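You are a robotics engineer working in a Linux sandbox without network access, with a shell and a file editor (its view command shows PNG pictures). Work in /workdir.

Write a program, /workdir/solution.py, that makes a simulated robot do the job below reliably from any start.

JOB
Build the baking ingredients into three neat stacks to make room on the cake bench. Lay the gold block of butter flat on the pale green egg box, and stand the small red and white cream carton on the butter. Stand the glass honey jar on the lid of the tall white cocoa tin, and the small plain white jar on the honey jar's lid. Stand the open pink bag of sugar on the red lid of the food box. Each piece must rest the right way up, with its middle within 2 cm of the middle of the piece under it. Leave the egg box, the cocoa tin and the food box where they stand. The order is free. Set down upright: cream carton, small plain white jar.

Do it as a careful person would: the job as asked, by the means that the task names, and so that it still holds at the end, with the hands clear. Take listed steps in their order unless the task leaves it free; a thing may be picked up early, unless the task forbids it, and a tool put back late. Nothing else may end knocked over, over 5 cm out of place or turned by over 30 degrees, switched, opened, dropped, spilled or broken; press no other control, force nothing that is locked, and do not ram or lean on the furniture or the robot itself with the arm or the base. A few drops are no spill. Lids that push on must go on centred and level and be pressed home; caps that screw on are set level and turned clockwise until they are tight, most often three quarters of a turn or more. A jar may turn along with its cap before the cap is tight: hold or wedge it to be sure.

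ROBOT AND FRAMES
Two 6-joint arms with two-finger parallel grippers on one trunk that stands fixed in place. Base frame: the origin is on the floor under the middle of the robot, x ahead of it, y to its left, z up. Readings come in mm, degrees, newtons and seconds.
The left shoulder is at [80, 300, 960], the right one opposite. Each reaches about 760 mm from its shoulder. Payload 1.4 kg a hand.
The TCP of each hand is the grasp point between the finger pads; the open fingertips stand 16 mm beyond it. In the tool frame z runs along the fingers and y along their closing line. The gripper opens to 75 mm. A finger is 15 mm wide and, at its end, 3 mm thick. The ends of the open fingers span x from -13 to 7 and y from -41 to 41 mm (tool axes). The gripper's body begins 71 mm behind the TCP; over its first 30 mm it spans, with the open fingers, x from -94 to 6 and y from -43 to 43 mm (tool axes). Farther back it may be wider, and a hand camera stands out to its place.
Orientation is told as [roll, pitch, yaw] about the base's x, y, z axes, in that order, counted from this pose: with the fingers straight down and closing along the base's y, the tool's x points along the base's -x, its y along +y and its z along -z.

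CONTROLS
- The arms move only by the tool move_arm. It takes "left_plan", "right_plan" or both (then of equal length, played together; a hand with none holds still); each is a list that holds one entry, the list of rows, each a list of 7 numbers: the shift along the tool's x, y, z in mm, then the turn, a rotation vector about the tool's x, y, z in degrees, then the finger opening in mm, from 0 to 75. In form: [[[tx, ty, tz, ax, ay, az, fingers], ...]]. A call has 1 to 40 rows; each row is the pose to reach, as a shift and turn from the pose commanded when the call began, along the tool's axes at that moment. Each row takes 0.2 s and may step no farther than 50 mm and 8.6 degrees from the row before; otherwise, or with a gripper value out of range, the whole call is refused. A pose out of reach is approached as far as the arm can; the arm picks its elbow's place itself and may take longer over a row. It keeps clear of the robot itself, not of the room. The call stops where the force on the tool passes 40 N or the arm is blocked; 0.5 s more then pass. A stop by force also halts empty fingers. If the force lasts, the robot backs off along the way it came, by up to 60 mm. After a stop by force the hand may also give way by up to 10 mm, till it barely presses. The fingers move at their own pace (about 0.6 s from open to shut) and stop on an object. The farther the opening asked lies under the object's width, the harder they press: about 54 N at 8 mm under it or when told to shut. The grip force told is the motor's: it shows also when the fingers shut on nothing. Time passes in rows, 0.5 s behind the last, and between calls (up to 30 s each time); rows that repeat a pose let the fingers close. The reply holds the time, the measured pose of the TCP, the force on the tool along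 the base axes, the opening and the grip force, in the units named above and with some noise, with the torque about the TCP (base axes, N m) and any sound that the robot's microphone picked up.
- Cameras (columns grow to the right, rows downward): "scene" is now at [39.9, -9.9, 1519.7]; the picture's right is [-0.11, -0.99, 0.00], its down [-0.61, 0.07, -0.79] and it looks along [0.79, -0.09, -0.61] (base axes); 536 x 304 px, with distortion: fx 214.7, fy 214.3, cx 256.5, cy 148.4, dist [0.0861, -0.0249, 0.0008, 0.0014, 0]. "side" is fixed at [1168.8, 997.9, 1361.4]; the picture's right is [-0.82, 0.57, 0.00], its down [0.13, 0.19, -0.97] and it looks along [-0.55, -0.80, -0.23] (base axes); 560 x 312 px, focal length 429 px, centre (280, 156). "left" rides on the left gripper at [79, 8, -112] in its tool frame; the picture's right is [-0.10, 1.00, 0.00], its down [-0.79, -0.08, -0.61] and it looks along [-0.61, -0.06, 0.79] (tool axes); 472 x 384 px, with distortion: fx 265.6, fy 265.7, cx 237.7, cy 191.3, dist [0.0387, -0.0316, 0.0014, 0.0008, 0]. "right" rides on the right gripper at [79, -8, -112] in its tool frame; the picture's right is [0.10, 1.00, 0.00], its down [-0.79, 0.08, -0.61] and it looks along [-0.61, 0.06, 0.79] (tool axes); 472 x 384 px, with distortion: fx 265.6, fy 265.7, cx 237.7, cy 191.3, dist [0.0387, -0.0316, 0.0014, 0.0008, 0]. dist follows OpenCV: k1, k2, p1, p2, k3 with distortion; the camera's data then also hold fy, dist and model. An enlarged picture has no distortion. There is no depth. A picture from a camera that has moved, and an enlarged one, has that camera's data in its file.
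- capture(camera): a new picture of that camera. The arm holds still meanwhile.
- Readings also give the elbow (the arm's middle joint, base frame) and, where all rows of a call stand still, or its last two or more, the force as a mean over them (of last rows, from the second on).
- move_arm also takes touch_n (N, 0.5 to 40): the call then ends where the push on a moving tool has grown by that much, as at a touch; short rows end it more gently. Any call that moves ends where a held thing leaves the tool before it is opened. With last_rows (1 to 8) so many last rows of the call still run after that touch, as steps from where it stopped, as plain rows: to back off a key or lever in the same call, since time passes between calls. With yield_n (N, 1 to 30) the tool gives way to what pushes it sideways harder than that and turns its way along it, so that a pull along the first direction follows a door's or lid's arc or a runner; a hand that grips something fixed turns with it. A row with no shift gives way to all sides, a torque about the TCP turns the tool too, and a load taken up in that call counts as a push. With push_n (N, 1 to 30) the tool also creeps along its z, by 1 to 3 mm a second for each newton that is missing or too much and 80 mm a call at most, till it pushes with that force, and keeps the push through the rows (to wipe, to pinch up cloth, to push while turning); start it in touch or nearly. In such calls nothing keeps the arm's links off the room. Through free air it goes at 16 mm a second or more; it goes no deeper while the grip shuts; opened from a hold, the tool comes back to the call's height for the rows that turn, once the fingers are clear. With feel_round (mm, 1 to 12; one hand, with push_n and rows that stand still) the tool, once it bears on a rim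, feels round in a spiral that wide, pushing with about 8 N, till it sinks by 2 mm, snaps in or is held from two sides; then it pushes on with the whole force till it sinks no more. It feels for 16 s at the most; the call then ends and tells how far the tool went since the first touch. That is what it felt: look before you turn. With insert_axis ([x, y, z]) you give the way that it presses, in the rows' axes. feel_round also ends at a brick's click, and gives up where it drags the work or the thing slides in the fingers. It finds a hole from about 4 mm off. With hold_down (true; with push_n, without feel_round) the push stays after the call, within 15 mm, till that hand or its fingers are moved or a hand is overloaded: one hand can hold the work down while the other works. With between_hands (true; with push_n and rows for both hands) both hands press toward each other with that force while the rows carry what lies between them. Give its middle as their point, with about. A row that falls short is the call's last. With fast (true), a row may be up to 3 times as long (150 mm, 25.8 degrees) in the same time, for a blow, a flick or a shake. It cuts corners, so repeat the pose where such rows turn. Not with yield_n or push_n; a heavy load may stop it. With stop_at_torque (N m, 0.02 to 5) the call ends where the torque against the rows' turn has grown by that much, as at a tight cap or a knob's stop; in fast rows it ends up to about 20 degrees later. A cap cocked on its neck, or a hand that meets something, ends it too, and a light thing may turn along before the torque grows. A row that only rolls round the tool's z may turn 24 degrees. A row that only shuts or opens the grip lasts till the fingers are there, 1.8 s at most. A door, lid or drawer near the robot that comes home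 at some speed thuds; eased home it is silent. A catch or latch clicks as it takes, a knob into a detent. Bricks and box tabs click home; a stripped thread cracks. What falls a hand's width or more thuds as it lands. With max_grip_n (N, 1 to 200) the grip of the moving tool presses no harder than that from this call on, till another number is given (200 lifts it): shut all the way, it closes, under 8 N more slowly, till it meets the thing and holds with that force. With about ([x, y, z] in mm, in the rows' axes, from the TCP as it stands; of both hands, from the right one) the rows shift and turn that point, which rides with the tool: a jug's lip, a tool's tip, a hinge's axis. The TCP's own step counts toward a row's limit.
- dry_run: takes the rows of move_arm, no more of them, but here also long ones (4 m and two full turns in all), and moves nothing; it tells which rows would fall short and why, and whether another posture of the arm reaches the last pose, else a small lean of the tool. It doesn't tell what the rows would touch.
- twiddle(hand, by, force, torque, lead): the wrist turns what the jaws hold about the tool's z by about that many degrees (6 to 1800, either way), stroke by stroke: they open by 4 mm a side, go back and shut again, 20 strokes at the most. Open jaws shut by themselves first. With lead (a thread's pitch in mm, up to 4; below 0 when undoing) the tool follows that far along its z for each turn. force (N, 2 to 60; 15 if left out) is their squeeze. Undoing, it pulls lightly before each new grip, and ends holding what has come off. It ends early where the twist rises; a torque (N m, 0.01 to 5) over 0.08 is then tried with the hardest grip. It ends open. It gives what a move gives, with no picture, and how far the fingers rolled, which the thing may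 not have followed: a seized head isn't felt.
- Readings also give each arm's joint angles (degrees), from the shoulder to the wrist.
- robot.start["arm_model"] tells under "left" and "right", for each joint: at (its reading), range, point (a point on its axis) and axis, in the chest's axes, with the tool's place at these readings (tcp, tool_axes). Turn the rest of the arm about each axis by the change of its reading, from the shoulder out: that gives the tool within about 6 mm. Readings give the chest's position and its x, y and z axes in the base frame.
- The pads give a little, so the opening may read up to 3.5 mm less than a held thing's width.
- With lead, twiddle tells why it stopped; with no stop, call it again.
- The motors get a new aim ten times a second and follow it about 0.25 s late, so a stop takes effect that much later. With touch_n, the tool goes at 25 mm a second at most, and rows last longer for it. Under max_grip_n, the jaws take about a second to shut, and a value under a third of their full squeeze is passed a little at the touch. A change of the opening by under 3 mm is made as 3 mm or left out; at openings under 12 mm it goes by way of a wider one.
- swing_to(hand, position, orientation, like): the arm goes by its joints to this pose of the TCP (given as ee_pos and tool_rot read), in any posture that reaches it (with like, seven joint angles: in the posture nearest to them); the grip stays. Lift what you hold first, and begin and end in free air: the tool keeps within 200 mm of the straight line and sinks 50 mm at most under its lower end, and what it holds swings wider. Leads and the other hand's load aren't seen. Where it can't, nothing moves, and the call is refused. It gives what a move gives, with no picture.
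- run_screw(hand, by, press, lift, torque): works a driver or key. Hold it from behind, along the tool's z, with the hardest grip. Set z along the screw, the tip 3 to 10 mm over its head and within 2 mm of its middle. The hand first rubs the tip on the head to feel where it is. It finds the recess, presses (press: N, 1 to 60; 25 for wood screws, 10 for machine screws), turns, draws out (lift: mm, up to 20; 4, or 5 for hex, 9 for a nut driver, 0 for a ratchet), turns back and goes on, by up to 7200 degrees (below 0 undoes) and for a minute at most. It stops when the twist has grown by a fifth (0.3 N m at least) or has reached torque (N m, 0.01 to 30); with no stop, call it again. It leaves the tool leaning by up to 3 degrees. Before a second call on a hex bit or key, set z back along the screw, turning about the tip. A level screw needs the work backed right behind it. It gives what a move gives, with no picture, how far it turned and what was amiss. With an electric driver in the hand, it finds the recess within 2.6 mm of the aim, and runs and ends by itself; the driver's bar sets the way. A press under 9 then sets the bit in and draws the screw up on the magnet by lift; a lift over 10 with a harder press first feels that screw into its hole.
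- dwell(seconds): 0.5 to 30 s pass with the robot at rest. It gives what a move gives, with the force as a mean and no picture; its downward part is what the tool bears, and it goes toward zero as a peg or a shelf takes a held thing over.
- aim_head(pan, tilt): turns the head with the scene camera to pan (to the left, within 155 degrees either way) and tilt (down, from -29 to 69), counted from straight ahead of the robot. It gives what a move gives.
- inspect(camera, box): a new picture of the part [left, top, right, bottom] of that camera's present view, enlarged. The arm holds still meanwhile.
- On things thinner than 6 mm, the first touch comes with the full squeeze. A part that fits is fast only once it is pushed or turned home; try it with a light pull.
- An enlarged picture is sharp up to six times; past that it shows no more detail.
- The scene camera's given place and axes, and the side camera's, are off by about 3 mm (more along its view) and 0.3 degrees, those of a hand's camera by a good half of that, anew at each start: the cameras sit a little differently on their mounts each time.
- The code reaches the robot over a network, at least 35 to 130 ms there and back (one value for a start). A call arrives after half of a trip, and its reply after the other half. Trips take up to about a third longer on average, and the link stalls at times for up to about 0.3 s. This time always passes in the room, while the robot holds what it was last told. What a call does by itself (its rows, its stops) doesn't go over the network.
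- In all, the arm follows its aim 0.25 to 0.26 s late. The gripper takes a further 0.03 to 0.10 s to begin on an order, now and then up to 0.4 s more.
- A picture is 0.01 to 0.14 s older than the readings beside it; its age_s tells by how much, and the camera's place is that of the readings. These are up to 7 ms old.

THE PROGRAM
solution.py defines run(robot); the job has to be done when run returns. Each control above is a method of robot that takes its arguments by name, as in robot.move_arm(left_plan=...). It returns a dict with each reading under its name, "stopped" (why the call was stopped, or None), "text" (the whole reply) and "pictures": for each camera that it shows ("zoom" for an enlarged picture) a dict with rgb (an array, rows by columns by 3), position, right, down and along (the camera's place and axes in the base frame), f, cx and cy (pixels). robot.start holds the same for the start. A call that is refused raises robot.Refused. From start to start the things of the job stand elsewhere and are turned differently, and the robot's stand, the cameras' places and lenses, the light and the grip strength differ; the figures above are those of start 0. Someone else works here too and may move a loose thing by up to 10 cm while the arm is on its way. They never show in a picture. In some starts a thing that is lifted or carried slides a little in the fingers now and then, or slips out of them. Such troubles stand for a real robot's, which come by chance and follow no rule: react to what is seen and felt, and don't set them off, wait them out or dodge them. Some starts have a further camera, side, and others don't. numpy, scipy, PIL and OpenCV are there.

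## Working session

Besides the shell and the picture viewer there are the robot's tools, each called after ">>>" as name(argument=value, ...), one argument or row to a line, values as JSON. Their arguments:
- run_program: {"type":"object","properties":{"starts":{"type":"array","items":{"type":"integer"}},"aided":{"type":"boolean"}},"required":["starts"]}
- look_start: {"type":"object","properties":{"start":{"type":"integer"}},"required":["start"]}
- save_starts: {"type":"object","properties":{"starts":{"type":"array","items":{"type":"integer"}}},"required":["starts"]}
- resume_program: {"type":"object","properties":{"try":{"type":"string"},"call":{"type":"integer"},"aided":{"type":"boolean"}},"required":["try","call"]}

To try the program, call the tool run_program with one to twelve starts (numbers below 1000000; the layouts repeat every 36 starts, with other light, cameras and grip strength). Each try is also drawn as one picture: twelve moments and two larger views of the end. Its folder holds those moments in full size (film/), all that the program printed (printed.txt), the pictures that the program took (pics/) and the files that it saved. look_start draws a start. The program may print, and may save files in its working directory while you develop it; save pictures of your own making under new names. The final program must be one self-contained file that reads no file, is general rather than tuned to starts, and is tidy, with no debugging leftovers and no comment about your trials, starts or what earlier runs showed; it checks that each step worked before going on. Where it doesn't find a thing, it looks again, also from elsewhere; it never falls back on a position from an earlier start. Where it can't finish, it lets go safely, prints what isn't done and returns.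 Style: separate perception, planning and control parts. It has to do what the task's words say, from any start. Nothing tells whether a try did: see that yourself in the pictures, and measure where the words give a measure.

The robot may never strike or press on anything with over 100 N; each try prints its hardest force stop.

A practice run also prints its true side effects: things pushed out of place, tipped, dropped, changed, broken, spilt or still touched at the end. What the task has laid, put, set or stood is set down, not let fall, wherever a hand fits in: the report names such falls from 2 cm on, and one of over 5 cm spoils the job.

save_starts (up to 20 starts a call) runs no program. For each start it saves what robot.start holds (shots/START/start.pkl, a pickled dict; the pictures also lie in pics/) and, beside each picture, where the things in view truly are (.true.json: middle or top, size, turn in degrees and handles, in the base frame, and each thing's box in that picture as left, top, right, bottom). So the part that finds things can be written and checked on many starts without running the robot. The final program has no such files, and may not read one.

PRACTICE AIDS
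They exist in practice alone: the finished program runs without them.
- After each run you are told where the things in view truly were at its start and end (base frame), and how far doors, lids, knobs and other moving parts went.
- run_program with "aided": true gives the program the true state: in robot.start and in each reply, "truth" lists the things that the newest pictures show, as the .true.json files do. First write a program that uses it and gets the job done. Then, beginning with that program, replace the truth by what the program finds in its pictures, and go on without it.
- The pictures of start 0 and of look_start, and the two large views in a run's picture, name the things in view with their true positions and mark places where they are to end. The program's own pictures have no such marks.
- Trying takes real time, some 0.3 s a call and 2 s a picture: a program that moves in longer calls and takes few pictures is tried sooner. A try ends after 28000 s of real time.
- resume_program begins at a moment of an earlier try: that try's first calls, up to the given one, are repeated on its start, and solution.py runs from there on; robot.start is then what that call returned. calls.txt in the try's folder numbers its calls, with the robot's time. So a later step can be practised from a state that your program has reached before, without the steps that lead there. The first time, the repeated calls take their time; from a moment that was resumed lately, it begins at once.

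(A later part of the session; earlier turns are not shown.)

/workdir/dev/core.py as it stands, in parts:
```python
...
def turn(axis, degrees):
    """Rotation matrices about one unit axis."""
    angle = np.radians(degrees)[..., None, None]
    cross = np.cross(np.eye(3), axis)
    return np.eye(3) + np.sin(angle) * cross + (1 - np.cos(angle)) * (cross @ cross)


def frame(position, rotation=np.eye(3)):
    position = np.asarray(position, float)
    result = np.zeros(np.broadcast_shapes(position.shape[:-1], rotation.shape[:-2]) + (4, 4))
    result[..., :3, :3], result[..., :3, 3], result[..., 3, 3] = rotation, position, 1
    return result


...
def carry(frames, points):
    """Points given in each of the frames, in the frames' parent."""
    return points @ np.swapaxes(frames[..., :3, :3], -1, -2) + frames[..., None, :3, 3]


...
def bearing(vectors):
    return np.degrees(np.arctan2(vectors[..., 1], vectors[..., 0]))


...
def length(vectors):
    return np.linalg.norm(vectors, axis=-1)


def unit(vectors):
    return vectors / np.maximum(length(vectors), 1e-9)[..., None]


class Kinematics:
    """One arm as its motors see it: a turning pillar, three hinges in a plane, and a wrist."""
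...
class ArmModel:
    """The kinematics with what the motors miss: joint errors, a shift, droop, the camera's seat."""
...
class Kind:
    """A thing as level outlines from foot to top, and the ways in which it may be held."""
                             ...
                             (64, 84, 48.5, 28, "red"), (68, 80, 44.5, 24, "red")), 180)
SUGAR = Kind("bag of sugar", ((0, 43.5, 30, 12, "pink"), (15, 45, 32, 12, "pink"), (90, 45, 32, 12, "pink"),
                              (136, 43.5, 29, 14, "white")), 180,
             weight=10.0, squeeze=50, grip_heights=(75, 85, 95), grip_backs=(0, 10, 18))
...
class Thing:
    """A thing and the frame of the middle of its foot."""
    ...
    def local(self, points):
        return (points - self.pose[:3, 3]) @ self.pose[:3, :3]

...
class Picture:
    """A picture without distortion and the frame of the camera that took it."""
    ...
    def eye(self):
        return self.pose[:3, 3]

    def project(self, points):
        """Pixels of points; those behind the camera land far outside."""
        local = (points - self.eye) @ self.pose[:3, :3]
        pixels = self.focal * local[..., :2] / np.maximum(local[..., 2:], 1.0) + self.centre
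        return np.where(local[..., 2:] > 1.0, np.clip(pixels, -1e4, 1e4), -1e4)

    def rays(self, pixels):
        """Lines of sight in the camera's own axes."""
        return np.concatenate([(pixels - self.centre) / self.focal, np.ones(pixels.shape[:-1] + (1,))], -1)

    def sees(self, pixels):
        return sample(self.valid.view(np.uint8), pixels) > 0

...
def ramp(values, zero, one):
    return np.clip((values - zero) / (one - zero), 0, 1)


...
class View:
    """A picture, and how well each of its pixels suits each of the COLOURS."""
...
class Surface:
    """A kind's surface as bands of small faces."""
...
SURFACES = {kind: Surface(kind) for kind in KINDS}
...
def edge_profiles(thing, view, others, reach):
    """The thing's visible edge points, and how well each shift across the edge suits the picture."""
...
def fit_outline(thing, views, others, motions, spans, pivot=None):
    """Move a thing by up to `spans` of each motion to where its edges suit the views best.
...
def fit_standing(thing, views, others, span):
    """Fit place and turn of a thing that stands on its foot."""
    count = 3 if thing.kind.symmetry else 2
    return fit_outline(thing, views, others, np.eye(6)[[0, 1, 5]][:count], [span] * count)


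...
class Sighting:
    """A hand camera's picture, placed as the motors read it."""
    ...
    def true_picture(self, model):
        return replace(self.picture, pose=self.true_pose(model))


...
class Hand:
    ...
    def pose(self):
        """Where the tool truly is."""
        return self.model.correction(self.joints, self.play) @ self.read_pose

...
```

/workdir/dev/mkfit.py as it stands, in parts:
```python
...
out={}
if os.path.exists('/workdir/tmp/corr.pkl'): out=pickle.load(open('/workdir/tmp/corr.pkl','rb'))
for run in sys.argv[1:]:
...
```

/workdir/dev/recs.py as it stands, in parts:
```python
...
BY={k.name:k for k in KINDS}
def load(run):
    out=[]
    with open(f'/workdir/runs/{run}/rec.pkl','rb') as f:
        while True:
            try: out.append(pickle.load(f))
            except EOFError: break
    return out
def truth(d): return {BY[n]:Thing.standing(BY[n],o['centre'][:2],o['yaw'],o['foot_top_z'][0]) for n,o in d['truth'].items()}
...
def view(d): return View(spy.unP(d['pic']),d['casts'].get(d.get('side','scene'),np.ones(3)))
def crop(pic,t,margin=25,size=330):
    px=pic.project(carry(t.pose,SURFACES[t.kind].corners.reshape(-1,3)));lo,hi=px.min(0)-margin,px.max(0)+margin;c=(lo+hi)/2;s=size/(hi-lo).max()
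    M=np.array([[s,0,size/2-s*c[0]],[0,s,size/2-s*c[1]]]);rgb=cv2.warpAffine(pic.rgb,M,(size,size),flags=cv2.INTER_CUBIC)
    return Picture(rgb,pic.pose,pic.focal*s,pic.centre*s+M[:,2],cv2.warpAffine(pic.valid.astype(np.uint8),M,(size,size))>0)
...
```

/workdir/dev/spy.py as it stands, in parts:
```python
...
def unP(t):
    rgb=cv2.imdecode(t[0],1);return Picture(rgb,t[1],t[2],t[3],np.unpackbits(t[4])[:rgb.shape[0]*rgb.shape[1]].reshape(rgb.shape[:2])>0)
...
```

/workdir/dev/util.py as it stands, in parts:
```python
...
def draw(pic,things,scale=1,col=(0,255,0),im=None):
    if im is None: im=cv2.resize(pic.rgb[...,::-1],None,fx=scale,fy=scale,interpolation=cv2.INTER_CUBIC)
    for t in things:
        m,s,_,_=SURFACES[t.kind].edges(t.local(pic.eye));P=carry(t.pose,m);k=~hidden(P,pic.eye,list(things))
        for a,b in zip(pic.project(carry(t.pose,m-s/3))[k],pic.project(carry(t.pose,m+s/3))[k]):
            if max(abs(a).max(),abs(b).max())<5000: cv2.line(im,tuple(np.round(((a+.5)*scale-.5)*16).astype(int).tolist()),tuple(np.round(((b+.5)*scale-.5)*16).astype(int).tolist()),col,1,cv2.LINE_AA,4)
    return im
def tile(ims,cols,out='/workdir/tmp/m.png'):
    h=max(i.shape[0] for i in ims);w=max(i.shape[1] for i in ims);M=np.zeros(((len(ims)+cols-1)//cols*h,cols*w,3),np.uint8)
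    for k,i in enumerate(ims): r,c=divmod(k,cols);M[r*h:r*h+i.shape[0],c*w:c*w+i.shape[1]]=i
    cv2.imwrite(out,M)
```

```bash
cd /workdir; cat > dev/mkbag.py <<'EOF'
"""Crops of the bag with cameras in the truth frame."""
from recs import *
corr=pickle.load(open('/workdir/tmp/corr.pkl','rb'))
def on_counter(pic,px):
    r=pic.rays(px)@pic.pose[:3,:3].T;return pic.eye+r*(910-pic.eye[2])/r[...,2:]
def small(pic,t,margin=40):
    px=pic.project(carry(t.pose,SURFACES[t.kind].corners.reshape(-1,3)));lo=np.maximum(px.min(0)-margin,0).astype(int);hi=np.maximum(px.max(0)+margin,0).astype(int)
    sl=np.s_[lo[1]:hi[1],lo[0]:hi[0]]
    return Picture(np.ascontiguousarray(pic.rgb[sl]),pic.pose,pic.focal,pic.centre-lo,np.ascontiguousarray(pic.valid[sl]))
data=[]
for run,(p0,p1) in corr.items():
    R=load(run);pano=spy.unP(R[0]['pic']);good=replace(pano,pose=p1)
    def to_truth(t):
        P=t.pose[:3,3]*[1,1,0]+[0,0,910]+np.array([[0,0,0],[0,60,0],[0,-60,0]]);Q=on_counter(pano,good.project(P))
        a=bearing(Q[1]-Q[2])-90
        return frame(P[0])@frame(np.zeros(3),turn(Z,-a))@frame(-Q[0])
    S=[d for d in R if d['tag']=='scene'];Tr0=truth(S[0]);casts=S[0]['casts']
    def add(tag,pic,Tr,cast):
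        t=Tr[SUGAR];px=pic.project(t.middle)
        if pic.sees(px): data.append(dict(run=run,tag=tag,pic=small(pic,t),cast=cast,things={k.name:x.pose for k,x in Tr.items()}))
    add('scene',replace(spy.unP(S[0]['pic']),pose=p1),Tr0,casts['scene'])
    add('stacked',replace(spy.unP(S[-1]['pic']),pose=p1),truth(S[-1]),casts['scene'])
    for i,d in enumerate(R):
        if d['tag']=='hand' and any(x['tag']=='load' and x['kind']=='bag of sugar' for x in R[i+1:i+2]):
            p=spy.unP(d['pic']);Tr=truth(d);add('hand',replace(p,pose=to_truth(Tr[SUGAR])@p.pose),Tr,casts[d['side']])
            add('review',replace(spy.unP(R[i-1]['pic']),pose=p1),Tr,casts['scene'])
    chest=frame(R[0]['chest'][0],np.array(R[0]['chest'][1]).T)
    for side,d in zip(SIDES,[d for d in R if d['tag']=='cal']):
        M=ArmModel(Kinematics(R[0]['model'][side],chest),d['errors'])
        for p,j,pl in d['sight']:
            p=Sighting(spy.unP(p),j,pl).true_picture(M);add('tour',replace(p,pose=to_truth(Tr0[SUGAR])@p.pose),Tr0,casts[side])
pickle.dump(data,open('/workdir/tmp/bag.pkl','wb'));print(len(data))
ims=[]
for d in data:
    if d['run'] in('021_start13','021_start22','021_start18') and d['tag'] in('tour','stacked'):
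        t=Thing(SUGAR,d['things']['bag of sugar']);ims.append(draw(crop(d['pic'],t,10,220),[t]))
tile(ims[:36],6)
EOF
export OMP_NUM_THREADS=1; cd dev; timeout 500 python3 mkbag.py
```

```text
83
```

View /workdir/tmp/m.png

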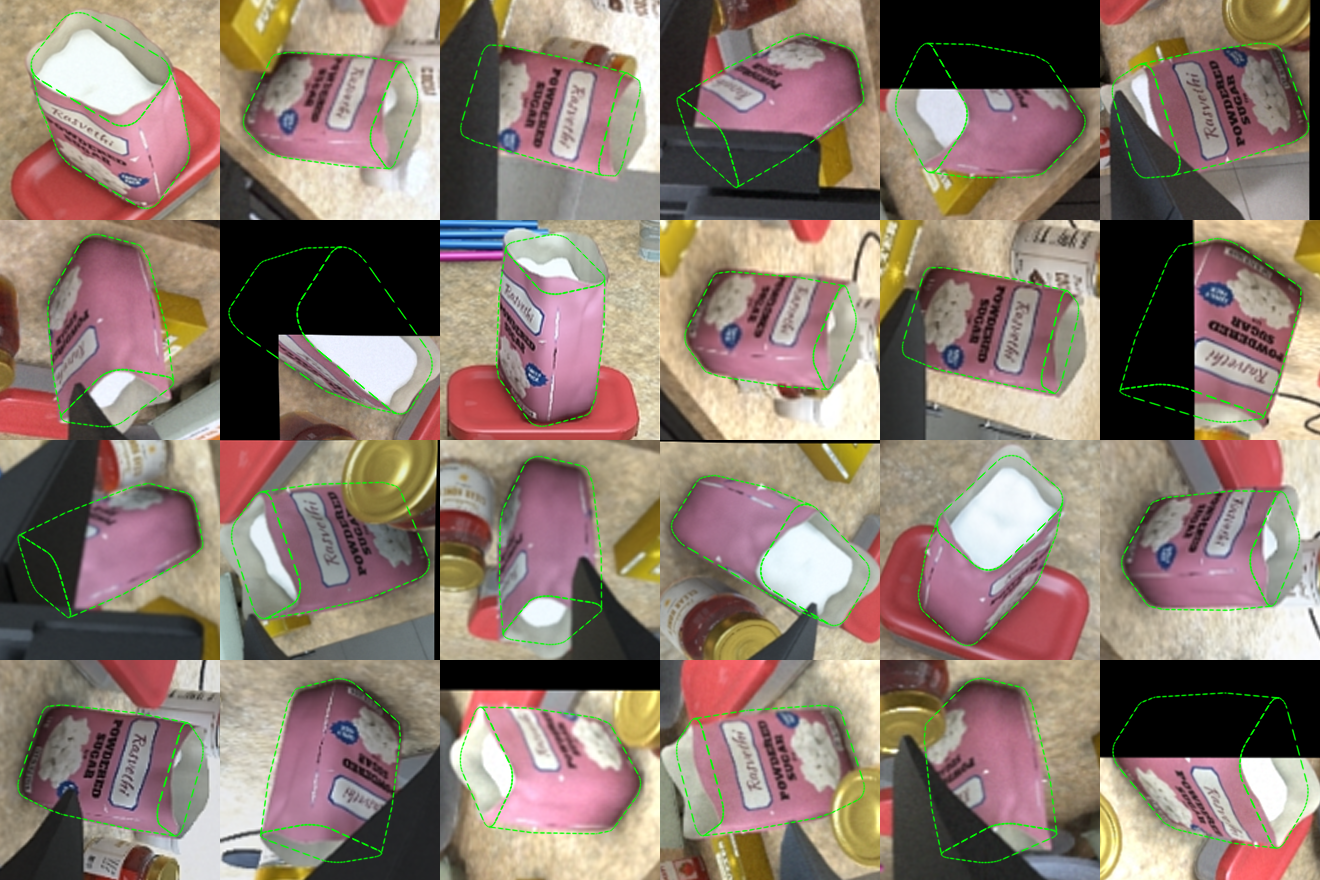

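```bash
cd /workdir; cat > dev/fitbag.py <<'EOF'
from recs import *
import core
data=pickle.load(open('/workdir/tmp/bag.pkl','rb'))
for d in data: d['V']=View(d['pic'],d['cast']);d['T']={BY[n]:Thing(BY[n],p) for n,p in d['things'].items()}
ZS=np.array([0,10,45,80,112,143.]);N=6
def four(th,n): return np.stack([np.ones_like(th)]+[f(k*th) for k in range(1,n+1) for f in(np.cos,np.sin)],-1)
def basis(p):
    """displacement basis at nominal points: (n, params, 3)"""
    th=np.arctan2(p[:,1]/32,p[:,0]/45);hat=np.stack([np.interp(p[:,2],ZS,e) for e in np.eye(len(ZS))],-1)
    rad=unit(np.stack([np.cos(th)/45,np.sin(th)/32,0*th],-1))
    A=(hat[:,:,None]*four(th,N)[:,None,:]).reshape(len(p),-1)[...,None]*rad[:,None]
    B=(four(th,8)*ramp(p[:,2],128,135)[:,None])[...,None]*Z
    return np.concatenate([A,B],1)
K0=Kind('bag of sugar',tuple((z,a,b,14,'pink') for z,a,b in((0,43,29),(10,45,31),(45,45,32),(80,45,32),(112,44,31)))+((143,44,30,14,'white'),),180)
S=Surface(K0);C0=S.corners.copy();B0=basis(C0[1:-1].reshape(-1,3))
def shape(x):
    C=C0.copy();C[1:-1]+=np.einsum('npk,p->nk',B0,x).reshape(C[1:-1].shape);S.corners=C
    S.along=np.roll(C,-1,axis=1)-C;S.middles=C+S.along/2;S.centres=(S.middles[:-1]+S.middles[1:])/2
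    S.areas=np.cross(S.along[:-1]+S.along[1:],np.diff(S.middles,axis=0))/2
core.SURFACES[K0]=S
core.hidden0=core.hidden
core.hidden=lambda p,eye,things:core.hidden0(p,eye,[t for t in things if t.kind is not K0])
x=np.zeros(B0.shape[1]);order=np.r_[np.tile(np.r_[0,np.repeat(np.arange(1,N+1),2)],len(ZS)),0,np.repeat(np.arange(1,9),2)]
for it,reach in enumerate((7,6,5,4,3,3,2,2,2)):
    shape(x);J=[];r=[];W=[];q=w_=0
    for d in data:
        t=Thing(K0,d['T'][SUGAR].pose);V=d['V']
        p,o,prof,w,res=edge_profiles(t,V,[a for k,a in d['T'].items() if k is not SUGAR],reach)
        if len(p)==0: continue
        loc=t.local(p);c=prof.shape[1]//2;sh=np.arange(prof.shape[1])-c
        best=np.argmax(prof*np.exp(-.5*(sh*res/reach)**2),1);val=prof[np.arange(len(p)),best]
        b=basis(loc)@t.pose[:3,:3].T;b[:,-17:]*=(loc[:,2]>126)[:,None,None]
        rate=np.sum((V.picture.project(p[:,None]+b*.1)-V.picture.project(p)[:,None])*o[:,None],-1)*10*res
        J.append(rate);r.append((best-c)*res);W.append(np.sqrt(w*val));q+=prof[:,c]@w;w_+=w.sum()
    J,r,W=map(np.concatenate,(J,r,W));dx=np.zeros_like(x)
    nb=2*N+1;D=np.zeros(((len(ZS)-1)*nb,len(x)));D[np.arange(len(D)),np.arange(len(D))]=1;D[np.arange(len(D)),np.arange(len(D))+nb]=-1
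    Rg=np.vstack([np.diag(1+order*.8),D*5])
    for _ in range(4):
        ww=W/np.sqrt(1+((r-J@dx)/1.2)**2);dx=np.linalg.lstsq(np.vstack([J*ww[:,None],Rg]),np.r_[r*ww,-Rg@x],rcond=None)[0]
    x=x+dx;print(it,'quality',round(q/w_,3),np.abs(dx).max())
shape(x);np.save('/workdir/tmp/bagshape.npy',S.corners)
im=np.full((520,1400,3),255,np.uint8);cols=[(0,0,0),(255,0,0),(0,160,0),(0,0,255),(200,0,200),(0,160,200)]
for ring,c in zip(S.corners[1:-1],cols): cv2.polylines(im,[np.int32(260-ring[:,[1,0]]*5)],True,c,1,cv2.LINE_AA)
cv2.rectangle(im,(260-160,260-227),(260+160,260+227),(180,180,180));cv2.drawMarker(im,(260,260),(0,0,0))
rim=S.corners[-2];th=bearing(rim[:,:2]/[45,32]);o=np.argsort(th)
cv2.polylines(im,[np.int32(np.c_[950+th[o]*2.2,260-(rim[o,2]-140)*15])],False,(0,0,0));cv2.line(im,(550,260),(1350,260),(180,180,180))
print(np.c_[th,rim][o][::2])
ims=[]
for d in data:
    if d['run'] in('021_start13','021_start16','021_start18') and d['tag'] in('scene','hand','stacked','review'):
        t=Thing(K0,d['T'][SUGAR].pose);ims.append(draw(crop(d['pic'],t,10,233),[t]))
tile(ims[:12],6);a=cv2.imread('/workdir/tmp/m.png');cv2.imwrite('/workdir/tmp/m.png',np.vstack([im[:,:a.shape[1]],a]))
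EOF
export OMP_NUM_THREADS=1; cd dev; timeout 500 python3 fitbag.py
```

```text
0 quality 0.258 4.505789166595481
1 quality 0.372 1.3982701836307192
2 quality 0.39 0.5622879582507492
3 quality 0.387 0.42656198639854476
4 quality 0.389 0.4379646485593072
5 quality 0.389 0.3874916855201477
6 quality 0.39 0.19468660168518762
7 quality 0.389 0.22915325633934064
8 quality 0.39 0.12460759100200447
[[-174.   -45.5   -3.4  143.1]
 [-152.5  -44.8  -16.6  137.8]
 [-144.7  -43.4  -21.8  137. ]
 [-137.3  -40.3  -26.5  137.5]
 [-130.6  -35.9  -29.8  138.8]
 [-124.9  -30.7  -31.3  140.4]
 [ -97.7   -6.4  -33.6  148.4]
 [ -67.5   18.6  -32.   146.8]
 [ -51.6   32.3  -29.   142.1]
 [ -45.    36.7  -26.   140.5]
 [ -37.4   39.7  -21.6  139. ]
 [ -29.5   41.1  -16.5  137.8]
 [ -15.7   40.6   -8.1  137.7]
 [   5.1   38.7    2.4  145. ]
 [  25.    40.4   13.4  149.3]
 [  33.8   41.2   19.6  149.1]
 [  42.3   39.7   25.7  148.2]
 [  49.6   36.1   30.1  146.6]
 [  55.4   31.    32.   144.8]
 [  81.8    5.9   29.4  137.3]
 [ 114.1  -17.2   27.4  141.7]
 [ 129.6  -31.    26.7  146.5]
 [ 136.   -35.5   24.4  148.4]
 [ 143.3  -38.8   20.6  149.7]
 [ 150.9  -40.6   16.1  149.8]
 [ 163.7  -42.1    8.8  147.5]]
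```

View /workdir/tmp/m.png

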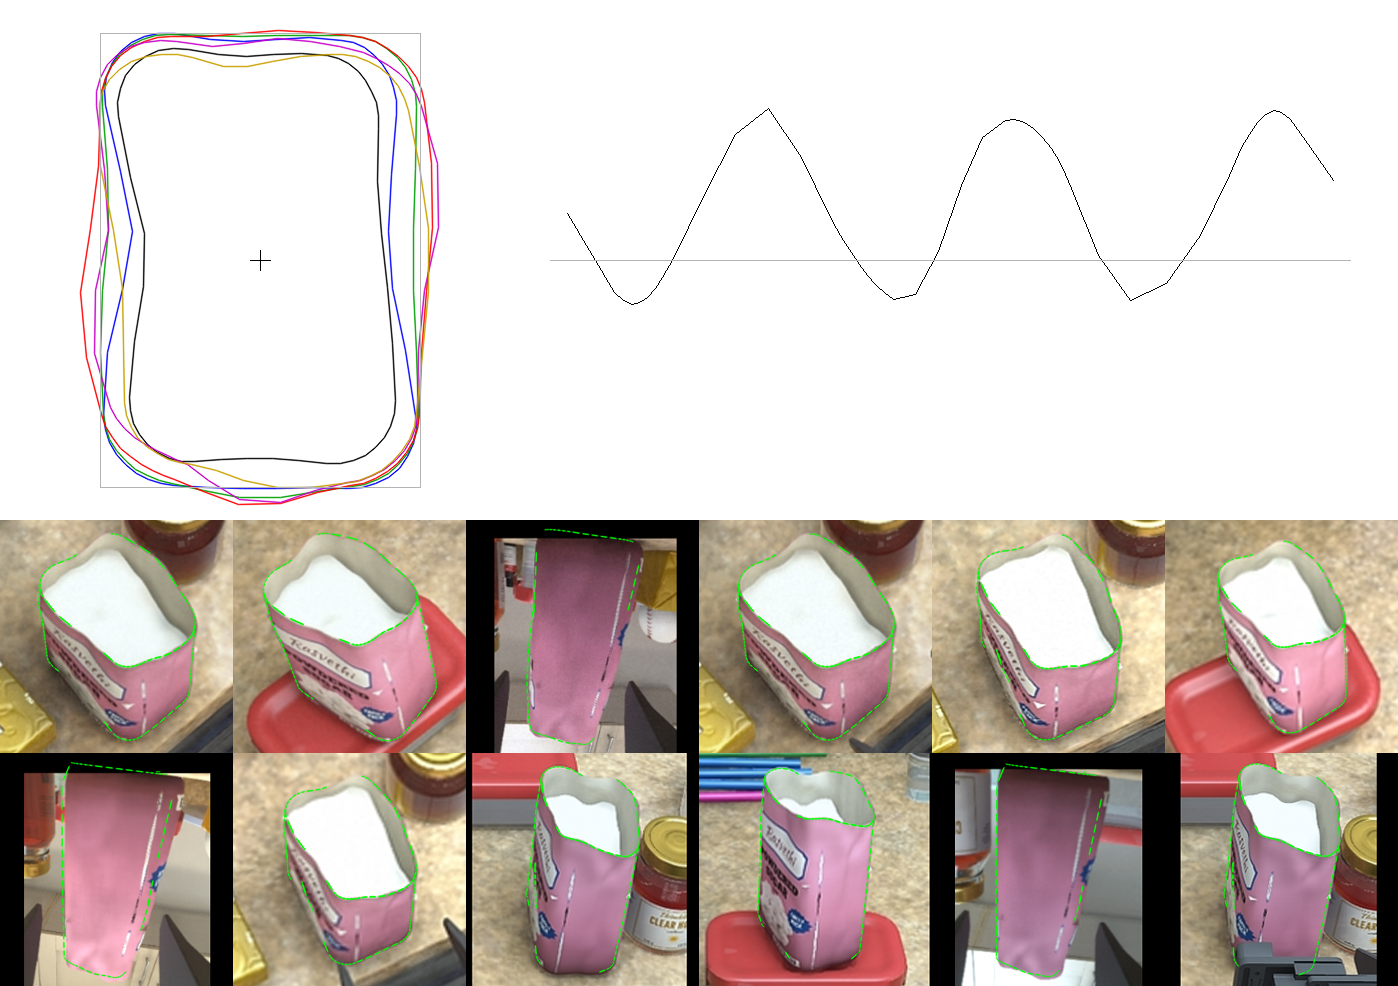

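```bash
cd /workdir; cat > dev/tlat.py <<'EOF'
from recs import *
corr=pickle.load(open('/workdir/tmp/corr.pkl','rb'))
def on_counter(pic,px):
    r=pic.rays(px)@pic.pose[:3,:3].T;return pic.eye+r*(910-pic.eye[2])/r[...,2:]
rows=[]
for run,(p0,p1) in corr.items():
    R=load(run);pano=spy.unP(R[0]['pic']);good=replace(pano,pose=p1)
    def warp(t):
        P=t.pose[:3,3]*[1,1,0]+[0,0,910];return Thing(t.kind,frame(on_counter(pano,good.project(P))-P)@t.pose)
    for i,d in enumerate(R):
        if d['tag']=='hand' and i+1<len(R) and R[i+1]['tag']=='load':
            k=BY[R[i+1]['kind']];Tr={a:warp(b) for a,b in truth(d).items()};V=view(d);t=Tr[k];y=d['pose'][:3,1]
            oth=[x for x in Tr.values() if x is not t];fw=np.cross(y,Z)
            f,q,_=fit_outline(t,[V],oth,[np.r_[y,0,0,0],np.r_[fw,0,0,0],np.r_[Z,0,0,0]],[5,5,5]);e=f.pose[:3,3]-t.pose[:3,3]
            g,_,_=fit_standing(t,[view(R[i-1])],oth,5);e2=g.pose[:3,3]-t.pose[:3,3]
            rows.append((d['side'],k.name,run[4:],f'lean {np.degrees(np.arccos(-d["pose"][2,2])):.0f} head {bearing(fw):.0f} hand lat {e@y:5.1f} fw {e@fw:5.1f} z {e[2]:5.1f} q {q:.2f} | scene lat {e2@y:5.1f} fw {e2@fw:5.1f}'))
for r in sorted(rows): print(*r)
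EOF
export OMP_NUM_THREADS=1; cd dev; timeout 500 python3 tlat.py
```

```text
left bag of sugar start22 lean 80 head 1 hand lat  -5.0 fw  -0.8 z  -5.0 q 0.47 | scene lat  -0.4 fw   0.8
left butter start12 lean 60 head 0 hand lat  -2.9 fw  -2.6 z   2.1 q 0.47 | scene lat   0.8 fw  -0.8
left butter start13 lean 50 head -0 hand lat  -4.5 fw  -3.8 z   1.9 q 0.62 | scene lat   5.7 fw  -0.8
left butter start15 lean 50 head -0 hand lat  -1.7 fw  -0.8 z   0.0 q 0.65 | scene lat   0.0 fw   0.8
left butter start16 lean 80 head 1 hand lat  -3.1 fw  -6.4 z   4.2 q 0.57 | scene lat   0.0 fw   0.0
left butter start20 lean 70 head 0 hand lat  -6.2 fw  -2.3 z   0.8 q 0.80 | scene lat   3.2 fw  -1.6
left butter start22 lean 55 head -1 hand lat  -0.6 fw  -1.4 z  -0.2 q 0.54 | scene lat   1.7 fw  -0.9
left butter start23 lean 75 head 0 hand lat  -3.3 fw  -5.9 z   3.4 q 0.44 | scene lat   0.8 fw   0.0
left cream carton start12 lean 65 head 6 hand lat  -1.7 fw   6.4 z   0.4 q 0.24 | scene lat   0.5 fw  -1.0
left cream carton start15 lean 65 head 43 hand lat  -0.1 fw   6.8 z  -0.9 q 0.41 | scene lat   0.0 fw   0.0
left cream carton start16 lean 75 head -1 hand lat  -1.4 fw   6.8 z   1.2 q 0.43 | scene lat   0.2 fw  -0.1
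left cream carton start18 lean 65 head -11 hand lat  -0.5 fw   6.4 z   1.3 q 0.37 | scene lat   0.8 fw  -0.2
left cream carton start20 lean 85 head 1 hand lat  -1.3 fw   5.7 z   0.8 q 0.34 | scene lat  -0.2 fw  -0.5
left cream carton start22 lean 69 head 8 hand lat   0.4 fw   6.8 z  -2.3 q 0.31 | scene lat   0.0 fw   0.0
left cream carton start23 lean 65 head -18 hand lat  -3.5 fw   6.8 z   3.3 q 0.31 | scene lat   0.0 fw   0.0
left cream carton start23 lean 65 head -44 hand lat  -5.0 fw   5.0 z   3.3 q 0.28 | scene lat  -0.0 fw   1.2
right bag of sugar start12 lean 75 head -2 hand lat   0.2 fw   2.7 z   6.8 q 0.33 | scene lat  -2.1 fw   0.3
right bag of sugar start13 lean 85 head 7 hand lat   0.5 fw   0.7 z   4.8 q 0.34 | scene lat  -0.7 fw   0.3
right bag of sugar start15 lean 90 head -2 hand lat   2.7 fw  -0.7 z   3.0 q 0.44 | scene lat  -2.0 fw   1.0
right bag of sugar start16 lean 90 head -5 hand lat   3.1 fw  -3.6 z   4.8 q 0.33 | scene lat  -3.6 fw   0.7
right bag of sugar start18 lean 90 head -1 hand lat   1.4 fw  -1.2 z   5.9 q 0.39 | scene lat  -1.6 fw   6.2
right bag of sugar start20 lean 80 head -4 hand lat   1.1 fw   3.2 z   4.5 q 0.43 | scene lat  -0.8 fw   0.9
right bag of sugar start23 lean 85 head -1 hand lat   2.0 fw  -2.1 z   4.9 q 0.30 | scene lat  -2.0 fw   0.9
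right butter start18 lean 80 head 2 hand lat   0.8 fw   6.8 z   4.5 q 0.52 | scene lat   0.9 fw  -0.8
right cream carton start13 lean 95 head 20 hand lat   6.8 fw  -5.1 z  -0.6 q 0.24 | scene lat   0.4 fw   0.1
right honey jar start12 lean 60 head 12 hand lat   1.4 fw   0.5 z   1.9 q 0.20 | scene lat   0.0 fw   0.0
right honey jar start12 lean 60 head 12 hand lat  -0.6 fw  -4.6 z   1.1 q 0.20 | scene lat  -0.4 fw  -0.3
right honey jar start13 lean 70 head 6 hand lat   1.4 fw  -1.1 z   0.1 q 0.23 | scene lat   0.2 fw   0.6
right honey jar start15 lean 70 head -6 hand lat   2.4 fw  -3.9 z   5.5 q 0.22 | scene lat  -0.8 fw   0.1
right honey jar start16 lean 70 head 0 hand lat   3.8 fw  -2.6 z   0.3 q 0.20 | scene lat  -0.8 fw  -0.0
right honey jar start18 lean 70 head -6 hand lat   3.6 fw   6.8 z   5.1 q 0.21 | scene lat  -1.7 fw   0.2
right honey jar start18 lean 75 head 6 hand lat   0.8 fw   2.3 z   2.3 q 0.22 | scene lat  -1.7 fw  -0.2
right honey jar start20 lean 80 head -12 hand lat   0.9 fw   6.8 z   1.9 q 0.26 | scene lat  -0.5 fw   1.8
right honey jar start22 lean 80 head 18 hand lat   0.6 fw   1.3 z   2.9 q 0.24 | scene lat  -1.1 fw   0.5
right honey jar start23 lean 65 head 18 hand lat   0.7 fw  -1.8 z   0.5 q 0.20 | scene lat  -1.1 fw   0.5
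right small jar start12 lean 70 head -6 hand lat   0.2 fw  -2.7 z  -0.6 q 0.16 | scene lat  -0.1 fw  -0.8
right small jar start13 lean 75 head -0 hand lat  -0.8 fw  -5.5 z  -3.1 q 0.25 | scene lat   0.4 fw  -0.6
right small jar start15 lean 80 head -0 hand lat  -0.0 fw  -2.5 z  -2.5 q 0.23 | scene lat  -0.0 fw  -1.7
right small jar start16 lean 80 head -6 hand lat   0.1 fw  -5.2 z  -4.2 q 0.26 | scene lat  -0.1 fw  -0.8
right small jar start18 lean 80 head -6 hand lat  -2.5 fw  -6.4 z  -2.7 q 0.16 | scene lat   0.5 fw  -3.4
right small jar start18 lean 81 head -6 hand lat  -1.4 fw  -6.4 z  -3.2 q 0.18 | scene lat  -0.2 fw  -1.7
right small jar start20 lean 80 head -0 hand lat  -0.8 fw  -0.8 z  -5.0 q 0.18 | scene lat   0.8 fw  -2.5
right small jar start20 lean 80 head -6 hand lat  -0.3 fw  -2.3 z  -5.5 q 0.19 | scene lat   0.4 fw  -2.1
right small jar start22 lean 80 head 0 hand lat  -1.3 fw  -2.4 z   0.5 q 0.21 | scene lat   0.0 fw  -0.5
right small jar start22 lean 85 head 6 hand lat  -3.6 fw  -1.2 z   0.5 q 0.26 | scene lat   0.0 fw   0.0
right small jar start23 lean 75 head 0 hand lat  -0.8 fw  -0.8 z  -1.1 q 0.19 | scene lat   0.0 fw  -0.8
```

```bash
cd /workdir; cat > dev/tlat2.py <<'EOF'
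from recs import *
corr=pickle.load(open('/workdir/tmp/corr.pkl','rb'))
def on_counter(pic,px):
    r=pic.rays(px)@pic.pose[:3,:3].T;return pic.eye+r*(910-pic.eye[2])/r[...,2:]
want=[a.split(':') for a in sys.argv[1:]];ims=[]
for run,(p0,p1) in corr.items():
    if not any(run.endswith('t'+w[0]) for w in want): continue
    R=load(run);pano=spy.unP(R[0]['pic']);good=replace(pano,pose=p1)
    def warp(t):
        P=t.pose[:3,3]*[1,1,0]+[0,0,910];return Thing(t.kind,frame(on_counter(pano,good.project(P))-P)@t.pose)
    for i,d in enumerate(R):
        if d['tag']=='hand' and i+1<len(R) and R[i+1]['tag']=='load':
            k=BY[R[i+1]['kind']]
            if not any(run.endswith('t'+w[0]) and w[1] in k.name for w in want): continue
            Tr=[warp(b) for a,b in truth(d).items()];im=draw(spy.unP(d['pic']),Tr)[:300];cv2.putText(im,f'{run[9:]} {k.name} {d["side"]}',(5,290),0,.6,(0,255,255),1);ims.append(im)
tile(ims,3)
EOF
export OMP_NUM_THREADS=1; cd dev; timeout 500 python3 tlat2.py 20:butter 13:butter 13:carton 23:carton 22:sugar 16:honey 16:butter 18:honey 16:carton 20:small
```

```text
(no output)
```

View /workdir/tmp/m.png

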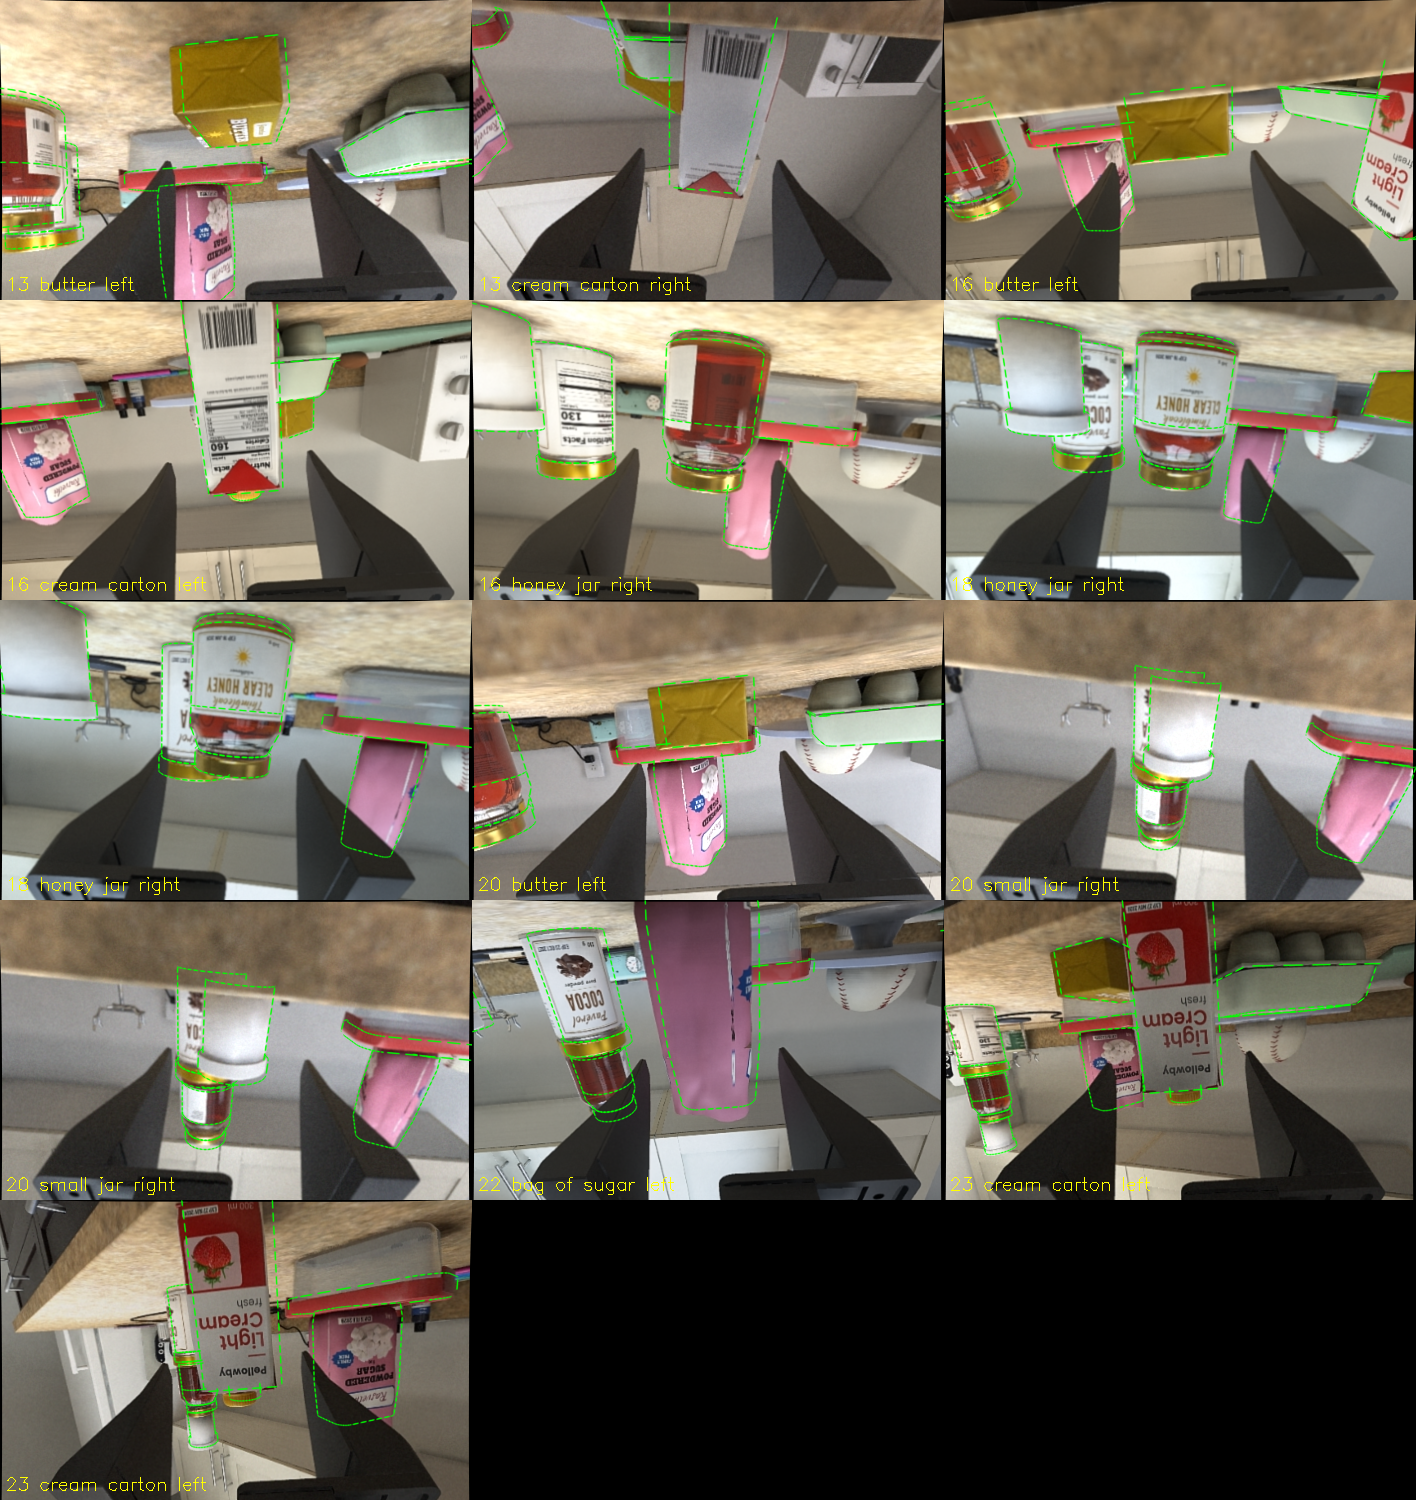

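```bash
cd /workdir; cat > dev/tend.py <<'EOF'
from recs import *
for run in sys.argv[1:]:
    R=load(run);Tr=truth(R[-1]);side={d['kind']:d['side'][0] for d in R if d['tag']=='load'};T0=truth([d for d in R if d['tag']=='scene'][0])
    print(run[4:].ljust(9),' | '.join(f'{k.name[:5]} {side.get(k.name)} {str((Tr[k].xy-Tr[s].xy).round().astype(int)):9}' for k,s in RESTS_ON.items() if k in Tr and s in Tr),'|| moved',*(f'{length(Tr[k].xy-T0[k].xy):.0f}' for k in (EGG_BOX,FOOD_BOX,COCOA_TIN)))
EOF
export OMP_NUM_THREADS=1; cd dev; timeout 500 python3 tend.py 021_start{12,13,15,16,18,20,22,23}; cd ..; grep -h -E "CAL" runs/021_start*/log.txt | cut -c1-120; awk '/MOVE butter/{p=1} p{print; n++} n>17{exit}' runs/021_start20/log.txt | cut -c1-220
```

```text
start12   bag o r [-1 -9]   | butte l [0 0]     | cream l [5 1]     | honey r [3 0]     | small r [-2 -1]   || moved 0 0 0
start13   bag o r [-2 -4]   | butte l [-3  2]   | cream r [-1 -8]   | honey r [-1 -2]   | small r [-2  1]   || moved 0 0 0
start15   bag o r [ 2 -4]   | butte l [-2 -1]   | cream l [-7  4]   | honey r [ 2 -3]   | small r [ 9 -4]   || moved 0 1 0
start16   bag o r [  5 -18] | butte l [-2  4]   | cream l [-1  4]   | honey r [-1 -9]   | small r [-1 -4]   || moved 0 0 0
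start18   bag o r [ 6 -3]   | butte r [ 4 -5]   | cream l [4 6]     | honey r [ 1 -3]   | small r [ 5 -5]   || moved 0 0 4
start20   bag o r [-1 -2]   | butte l [-1  0]   | cream l [-6  1]   | honey r [-6  2]   | small r [1 3]     || moved 0 0 0
start22   bag o l [3 6]     | butte l [-2  1]   | cream l [-2 -1]   | honey r [-3 -3]   | small r [-3 -1]   || moved 0 0 0
start23   bag o r [ 2 -9]   | butte l [-3  0]   | cream l [-3 -1]   | honey r [-1 -2]   | small r [-2 -5]   || moved 0 1 0
[  54.3 #36] CAL 7 [-0.  -0.  -0.   2.9  1.5 -6.1 20.3 -8.3 -2.5]
[ 102.7 #58] CAL 7 [ 0.2  0.3 -0.3 -2.8 -0.5  2.2 -0.9 -5.3 -0. ]
[  55.6 #38] CAL 7 [ 0.9 -0.   0.3  2.7  1.9 -0.5  7.3 -1.  -4.2]
[ 104.7 #60] CAL 7 [-0.1 -0.1  0.3  2.3 -1.6  0.9  4.7 -4.  -2.8]
[  56.6 #39] CAL 7 [ 1.4  0.2 -0.4 -0.4  4.2  1.7 -4.7 -3.8 -0.6]
[ 105.9 #61] CAL 6 [ 0.3  0.1 -0.   1.6  1.9  1.   4.6 -0.2 -3.3]
[  55.8 #37] CAL 7 [ 0.6  0.2 -0.5  1.7  0.6  0.9  9.2  8.1 -2.8]
[ 105.1 #59] CAL 7 [-0.2 -0.   0.2  0.8 -0.4 -1.2  6.6  5.4 -1.7]
[  54.3 #36] CAL 7 [ 0.5  0.4 -0.8  1.3 -0.2  2.5  3.8  5.7 -1.1]
[ 102.7 #58] CAL 7 [-0.5  0.4 -0.8  4.9 -0.7  0.5 13.8 -2.5 -5.6]
[  53.9 #36] CAL 7 [ 0.2  0.3 -0.1 -0.3  0.8 -0.5 -5.7  0.6 -0.6]
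[ 101.6 #58] CAL 7 [-0.5 -0.1  0.4 -0.7 -2.2  1.7 -5.5  0.6 -1.6]
[  53.8 #37] CAL 7 [ 0.5 -0.   0.   4.5  1.7 -0.2 14.9 -7.7 -5.2]
[ 101.9 #59] CAL 6 [ 0.1 -0.2  0.1  4.3 -0.1 -0.4 11.2 -5.5 -5.6]
[  56.3 #37] CAL 7 [-0.3  0.1  0.2  3.3 -0.3 -4.7  5.7 -2.  -2.5]
[ 105.6 #59] CAL 7 [ 0.7  0.1 -0.2 -0.   1.1 -0.2 -6.3  1.4 -1.3]
[ 151.4 #94] MOVE butter:left grip[26. 20. 70.] pick[575.1 -52.2 936.    0.4] place[ 671.6  135.9 1006.    18. ] cost 7.3
[ 161.2 #95]   go 1 42.0 l at[500.3 -55.3 969.1] err[-0.3  2.5 -5.8  0.9  0.5  0.2] dq[ 0.2  0.8 -0.3 -0.1 -0.2 -0.6] gap 6  open 75.0 f[-2.7  2.7  1.7]
[ 162.4 #96]   go 1 10.0 l at[498.6 -52.5 960.3] err[ 1.4 -0.2  3.  -0.4 -0.3  0.2] dq[-0.2  0.6  0.1  0.2  0.2 -0.2] gap 7  open 75.0 f[-3.7  3.9 -0.6]
[ 163.3 #97]   go 1 10.0 l at[499.1 -52.3 961.4] err[ 0.9 -0.5  2.  -0.3 -0.1 -0. ] dq[-0.2 -0.2 -0.7  0.2 -0.1  0.4] gap 6  open 75.0 f[-1.8  2.1 -0.6]
[ 163.3 #97]  settled 2.2 F [4.2 5.9 4.1 2.4 2.1 3.9] b [-0.8  0.5 -1.6 -0.  -0.3 -0. ]
[ 163.3 #104] REVIEW egg b 0.29 [-8.4  3.1  0. ]0d | cream 0.41 [-4.4  2.9  0. ]3d | bag o 0.28 [-5.5  4.   0. ]0d | butte 0.28 [-7.4  7.6  0. ]-3d | cocoa 0.37 [-9.   7.5  0. ] | honey 0.18 [-2.6  4.2  0. ] | small 0.24
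[ 163.3 #104] CLOSE butter [-8.6  1.8  0. ]4d
[ 166.8 #105]   go 1 10.0 l at[518.  -61.3 959.5] err[-1.8  0.3 -3.   0.6  0.1 -0. ] dq[-0.1  0.7 -0.1  0.   0.4  0.1] gap 6  open 75.0 f[-2.2  1.5  1.5]
[ 167.7 #106]   go 1 10.0 l at[517.5 -61.1 959.7] err[-1.3  0.  -3.2  0.4  0.3 -0.3] dq[ 0.2  0.5  0.5 -0.3  0.2 -0.5] gap 8  open 75.0 f[-0.8  0.8  0.9]
[ 168.7 #107]   go 1 10.0 l at[517.1 -60.5 958.5] err[-0.9 -0.5 -2.   0.1  0.1 -0.2] dq[ 0.1  0.5  0.7 -0.4 -0.2 -0.5] gap 9  open 75.0 f[1.  0.2 1.4]
[ 169.7 #108]   go 1 10.0 l at[516.7 -60.8 958.1] err[-0.5 -0.2 -1.6  0.1  0.1 -0.2] dq[ 0.1  0.4  0.8 -0.6 -0.3 -0.5] gap 9  open 75.0 f[1.  0.5 1.7]
[ 170.6 #109]   go 1 10.0 l at[516.1 -60.1 956. ] err[ 0.1 -1.   0.6 -0.1 -0.1 -0.1] dq[ 0.   0.3  0.7 -0.5 -0.4 -0.4] gap 7  open 75.0 f[ 1.  -2.3  1.7]
[ 170.6 #109]  settled 1.1 F [3.8 6.6 5.3 3.5 3.7 4.4] b [ 0.2  1.2  1.8 -2.  -0.5 -1.9]
[ 173.2 #110]   go 1 10.0 l at[571.6 -55.  934.2] err[ 0.9 -1.8  1.8 -0.5 -0.1  0.1] dq[-0.2  1.  -1.1  0.2 -0.4 -0.2] gap 5  open 75.0 f[-4.4  4.  -0.1]
[ 174.1 #111]   go 1 10.0 l at[573.7 -57.8 938. ] err[-1.3  1.  -2.   0.3  0.2  0. ] dq[ 0.1  0.8 -0.4  0.1 -0.1  0.1] gap 6  open 75.0 f[-5.1  5.1 -0.1]
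[ 175.1 #112]   go 1 10.0 l at[571.1 -55.3 930.6] err[ 1.3 -1.5  5.4 -0.5 -0.5  0. ] dq[ 0.1 -0.6  0.1 -0.1  0.2  0. ] gap 6  open 75.0 f[ 4.3 -5.2  1. ]
[ 176.1 #113]   go 1 10.0 l at[572.  -56.1 933. ] err[ 0.5 -0.7  3.  -0.2 -0.3  0. ] dq[ 0.1 -0.7 -0.7 -0.1  0.2 -0.1] gap 13  open 75.0 f[ 0.3  0.8 -1.5]
[ 177.0 #114]   go 1 10.0 l at[573.3 -57.3 936.9] err[-0.9  0.6 -0.9  0.1  0.1  0. ] dq[ 0.1 -0.7 -0.3 -0.2  0.1 -0.1] gap 10  open 75.0 f[ 1.5 -1.2 -0.7]
```

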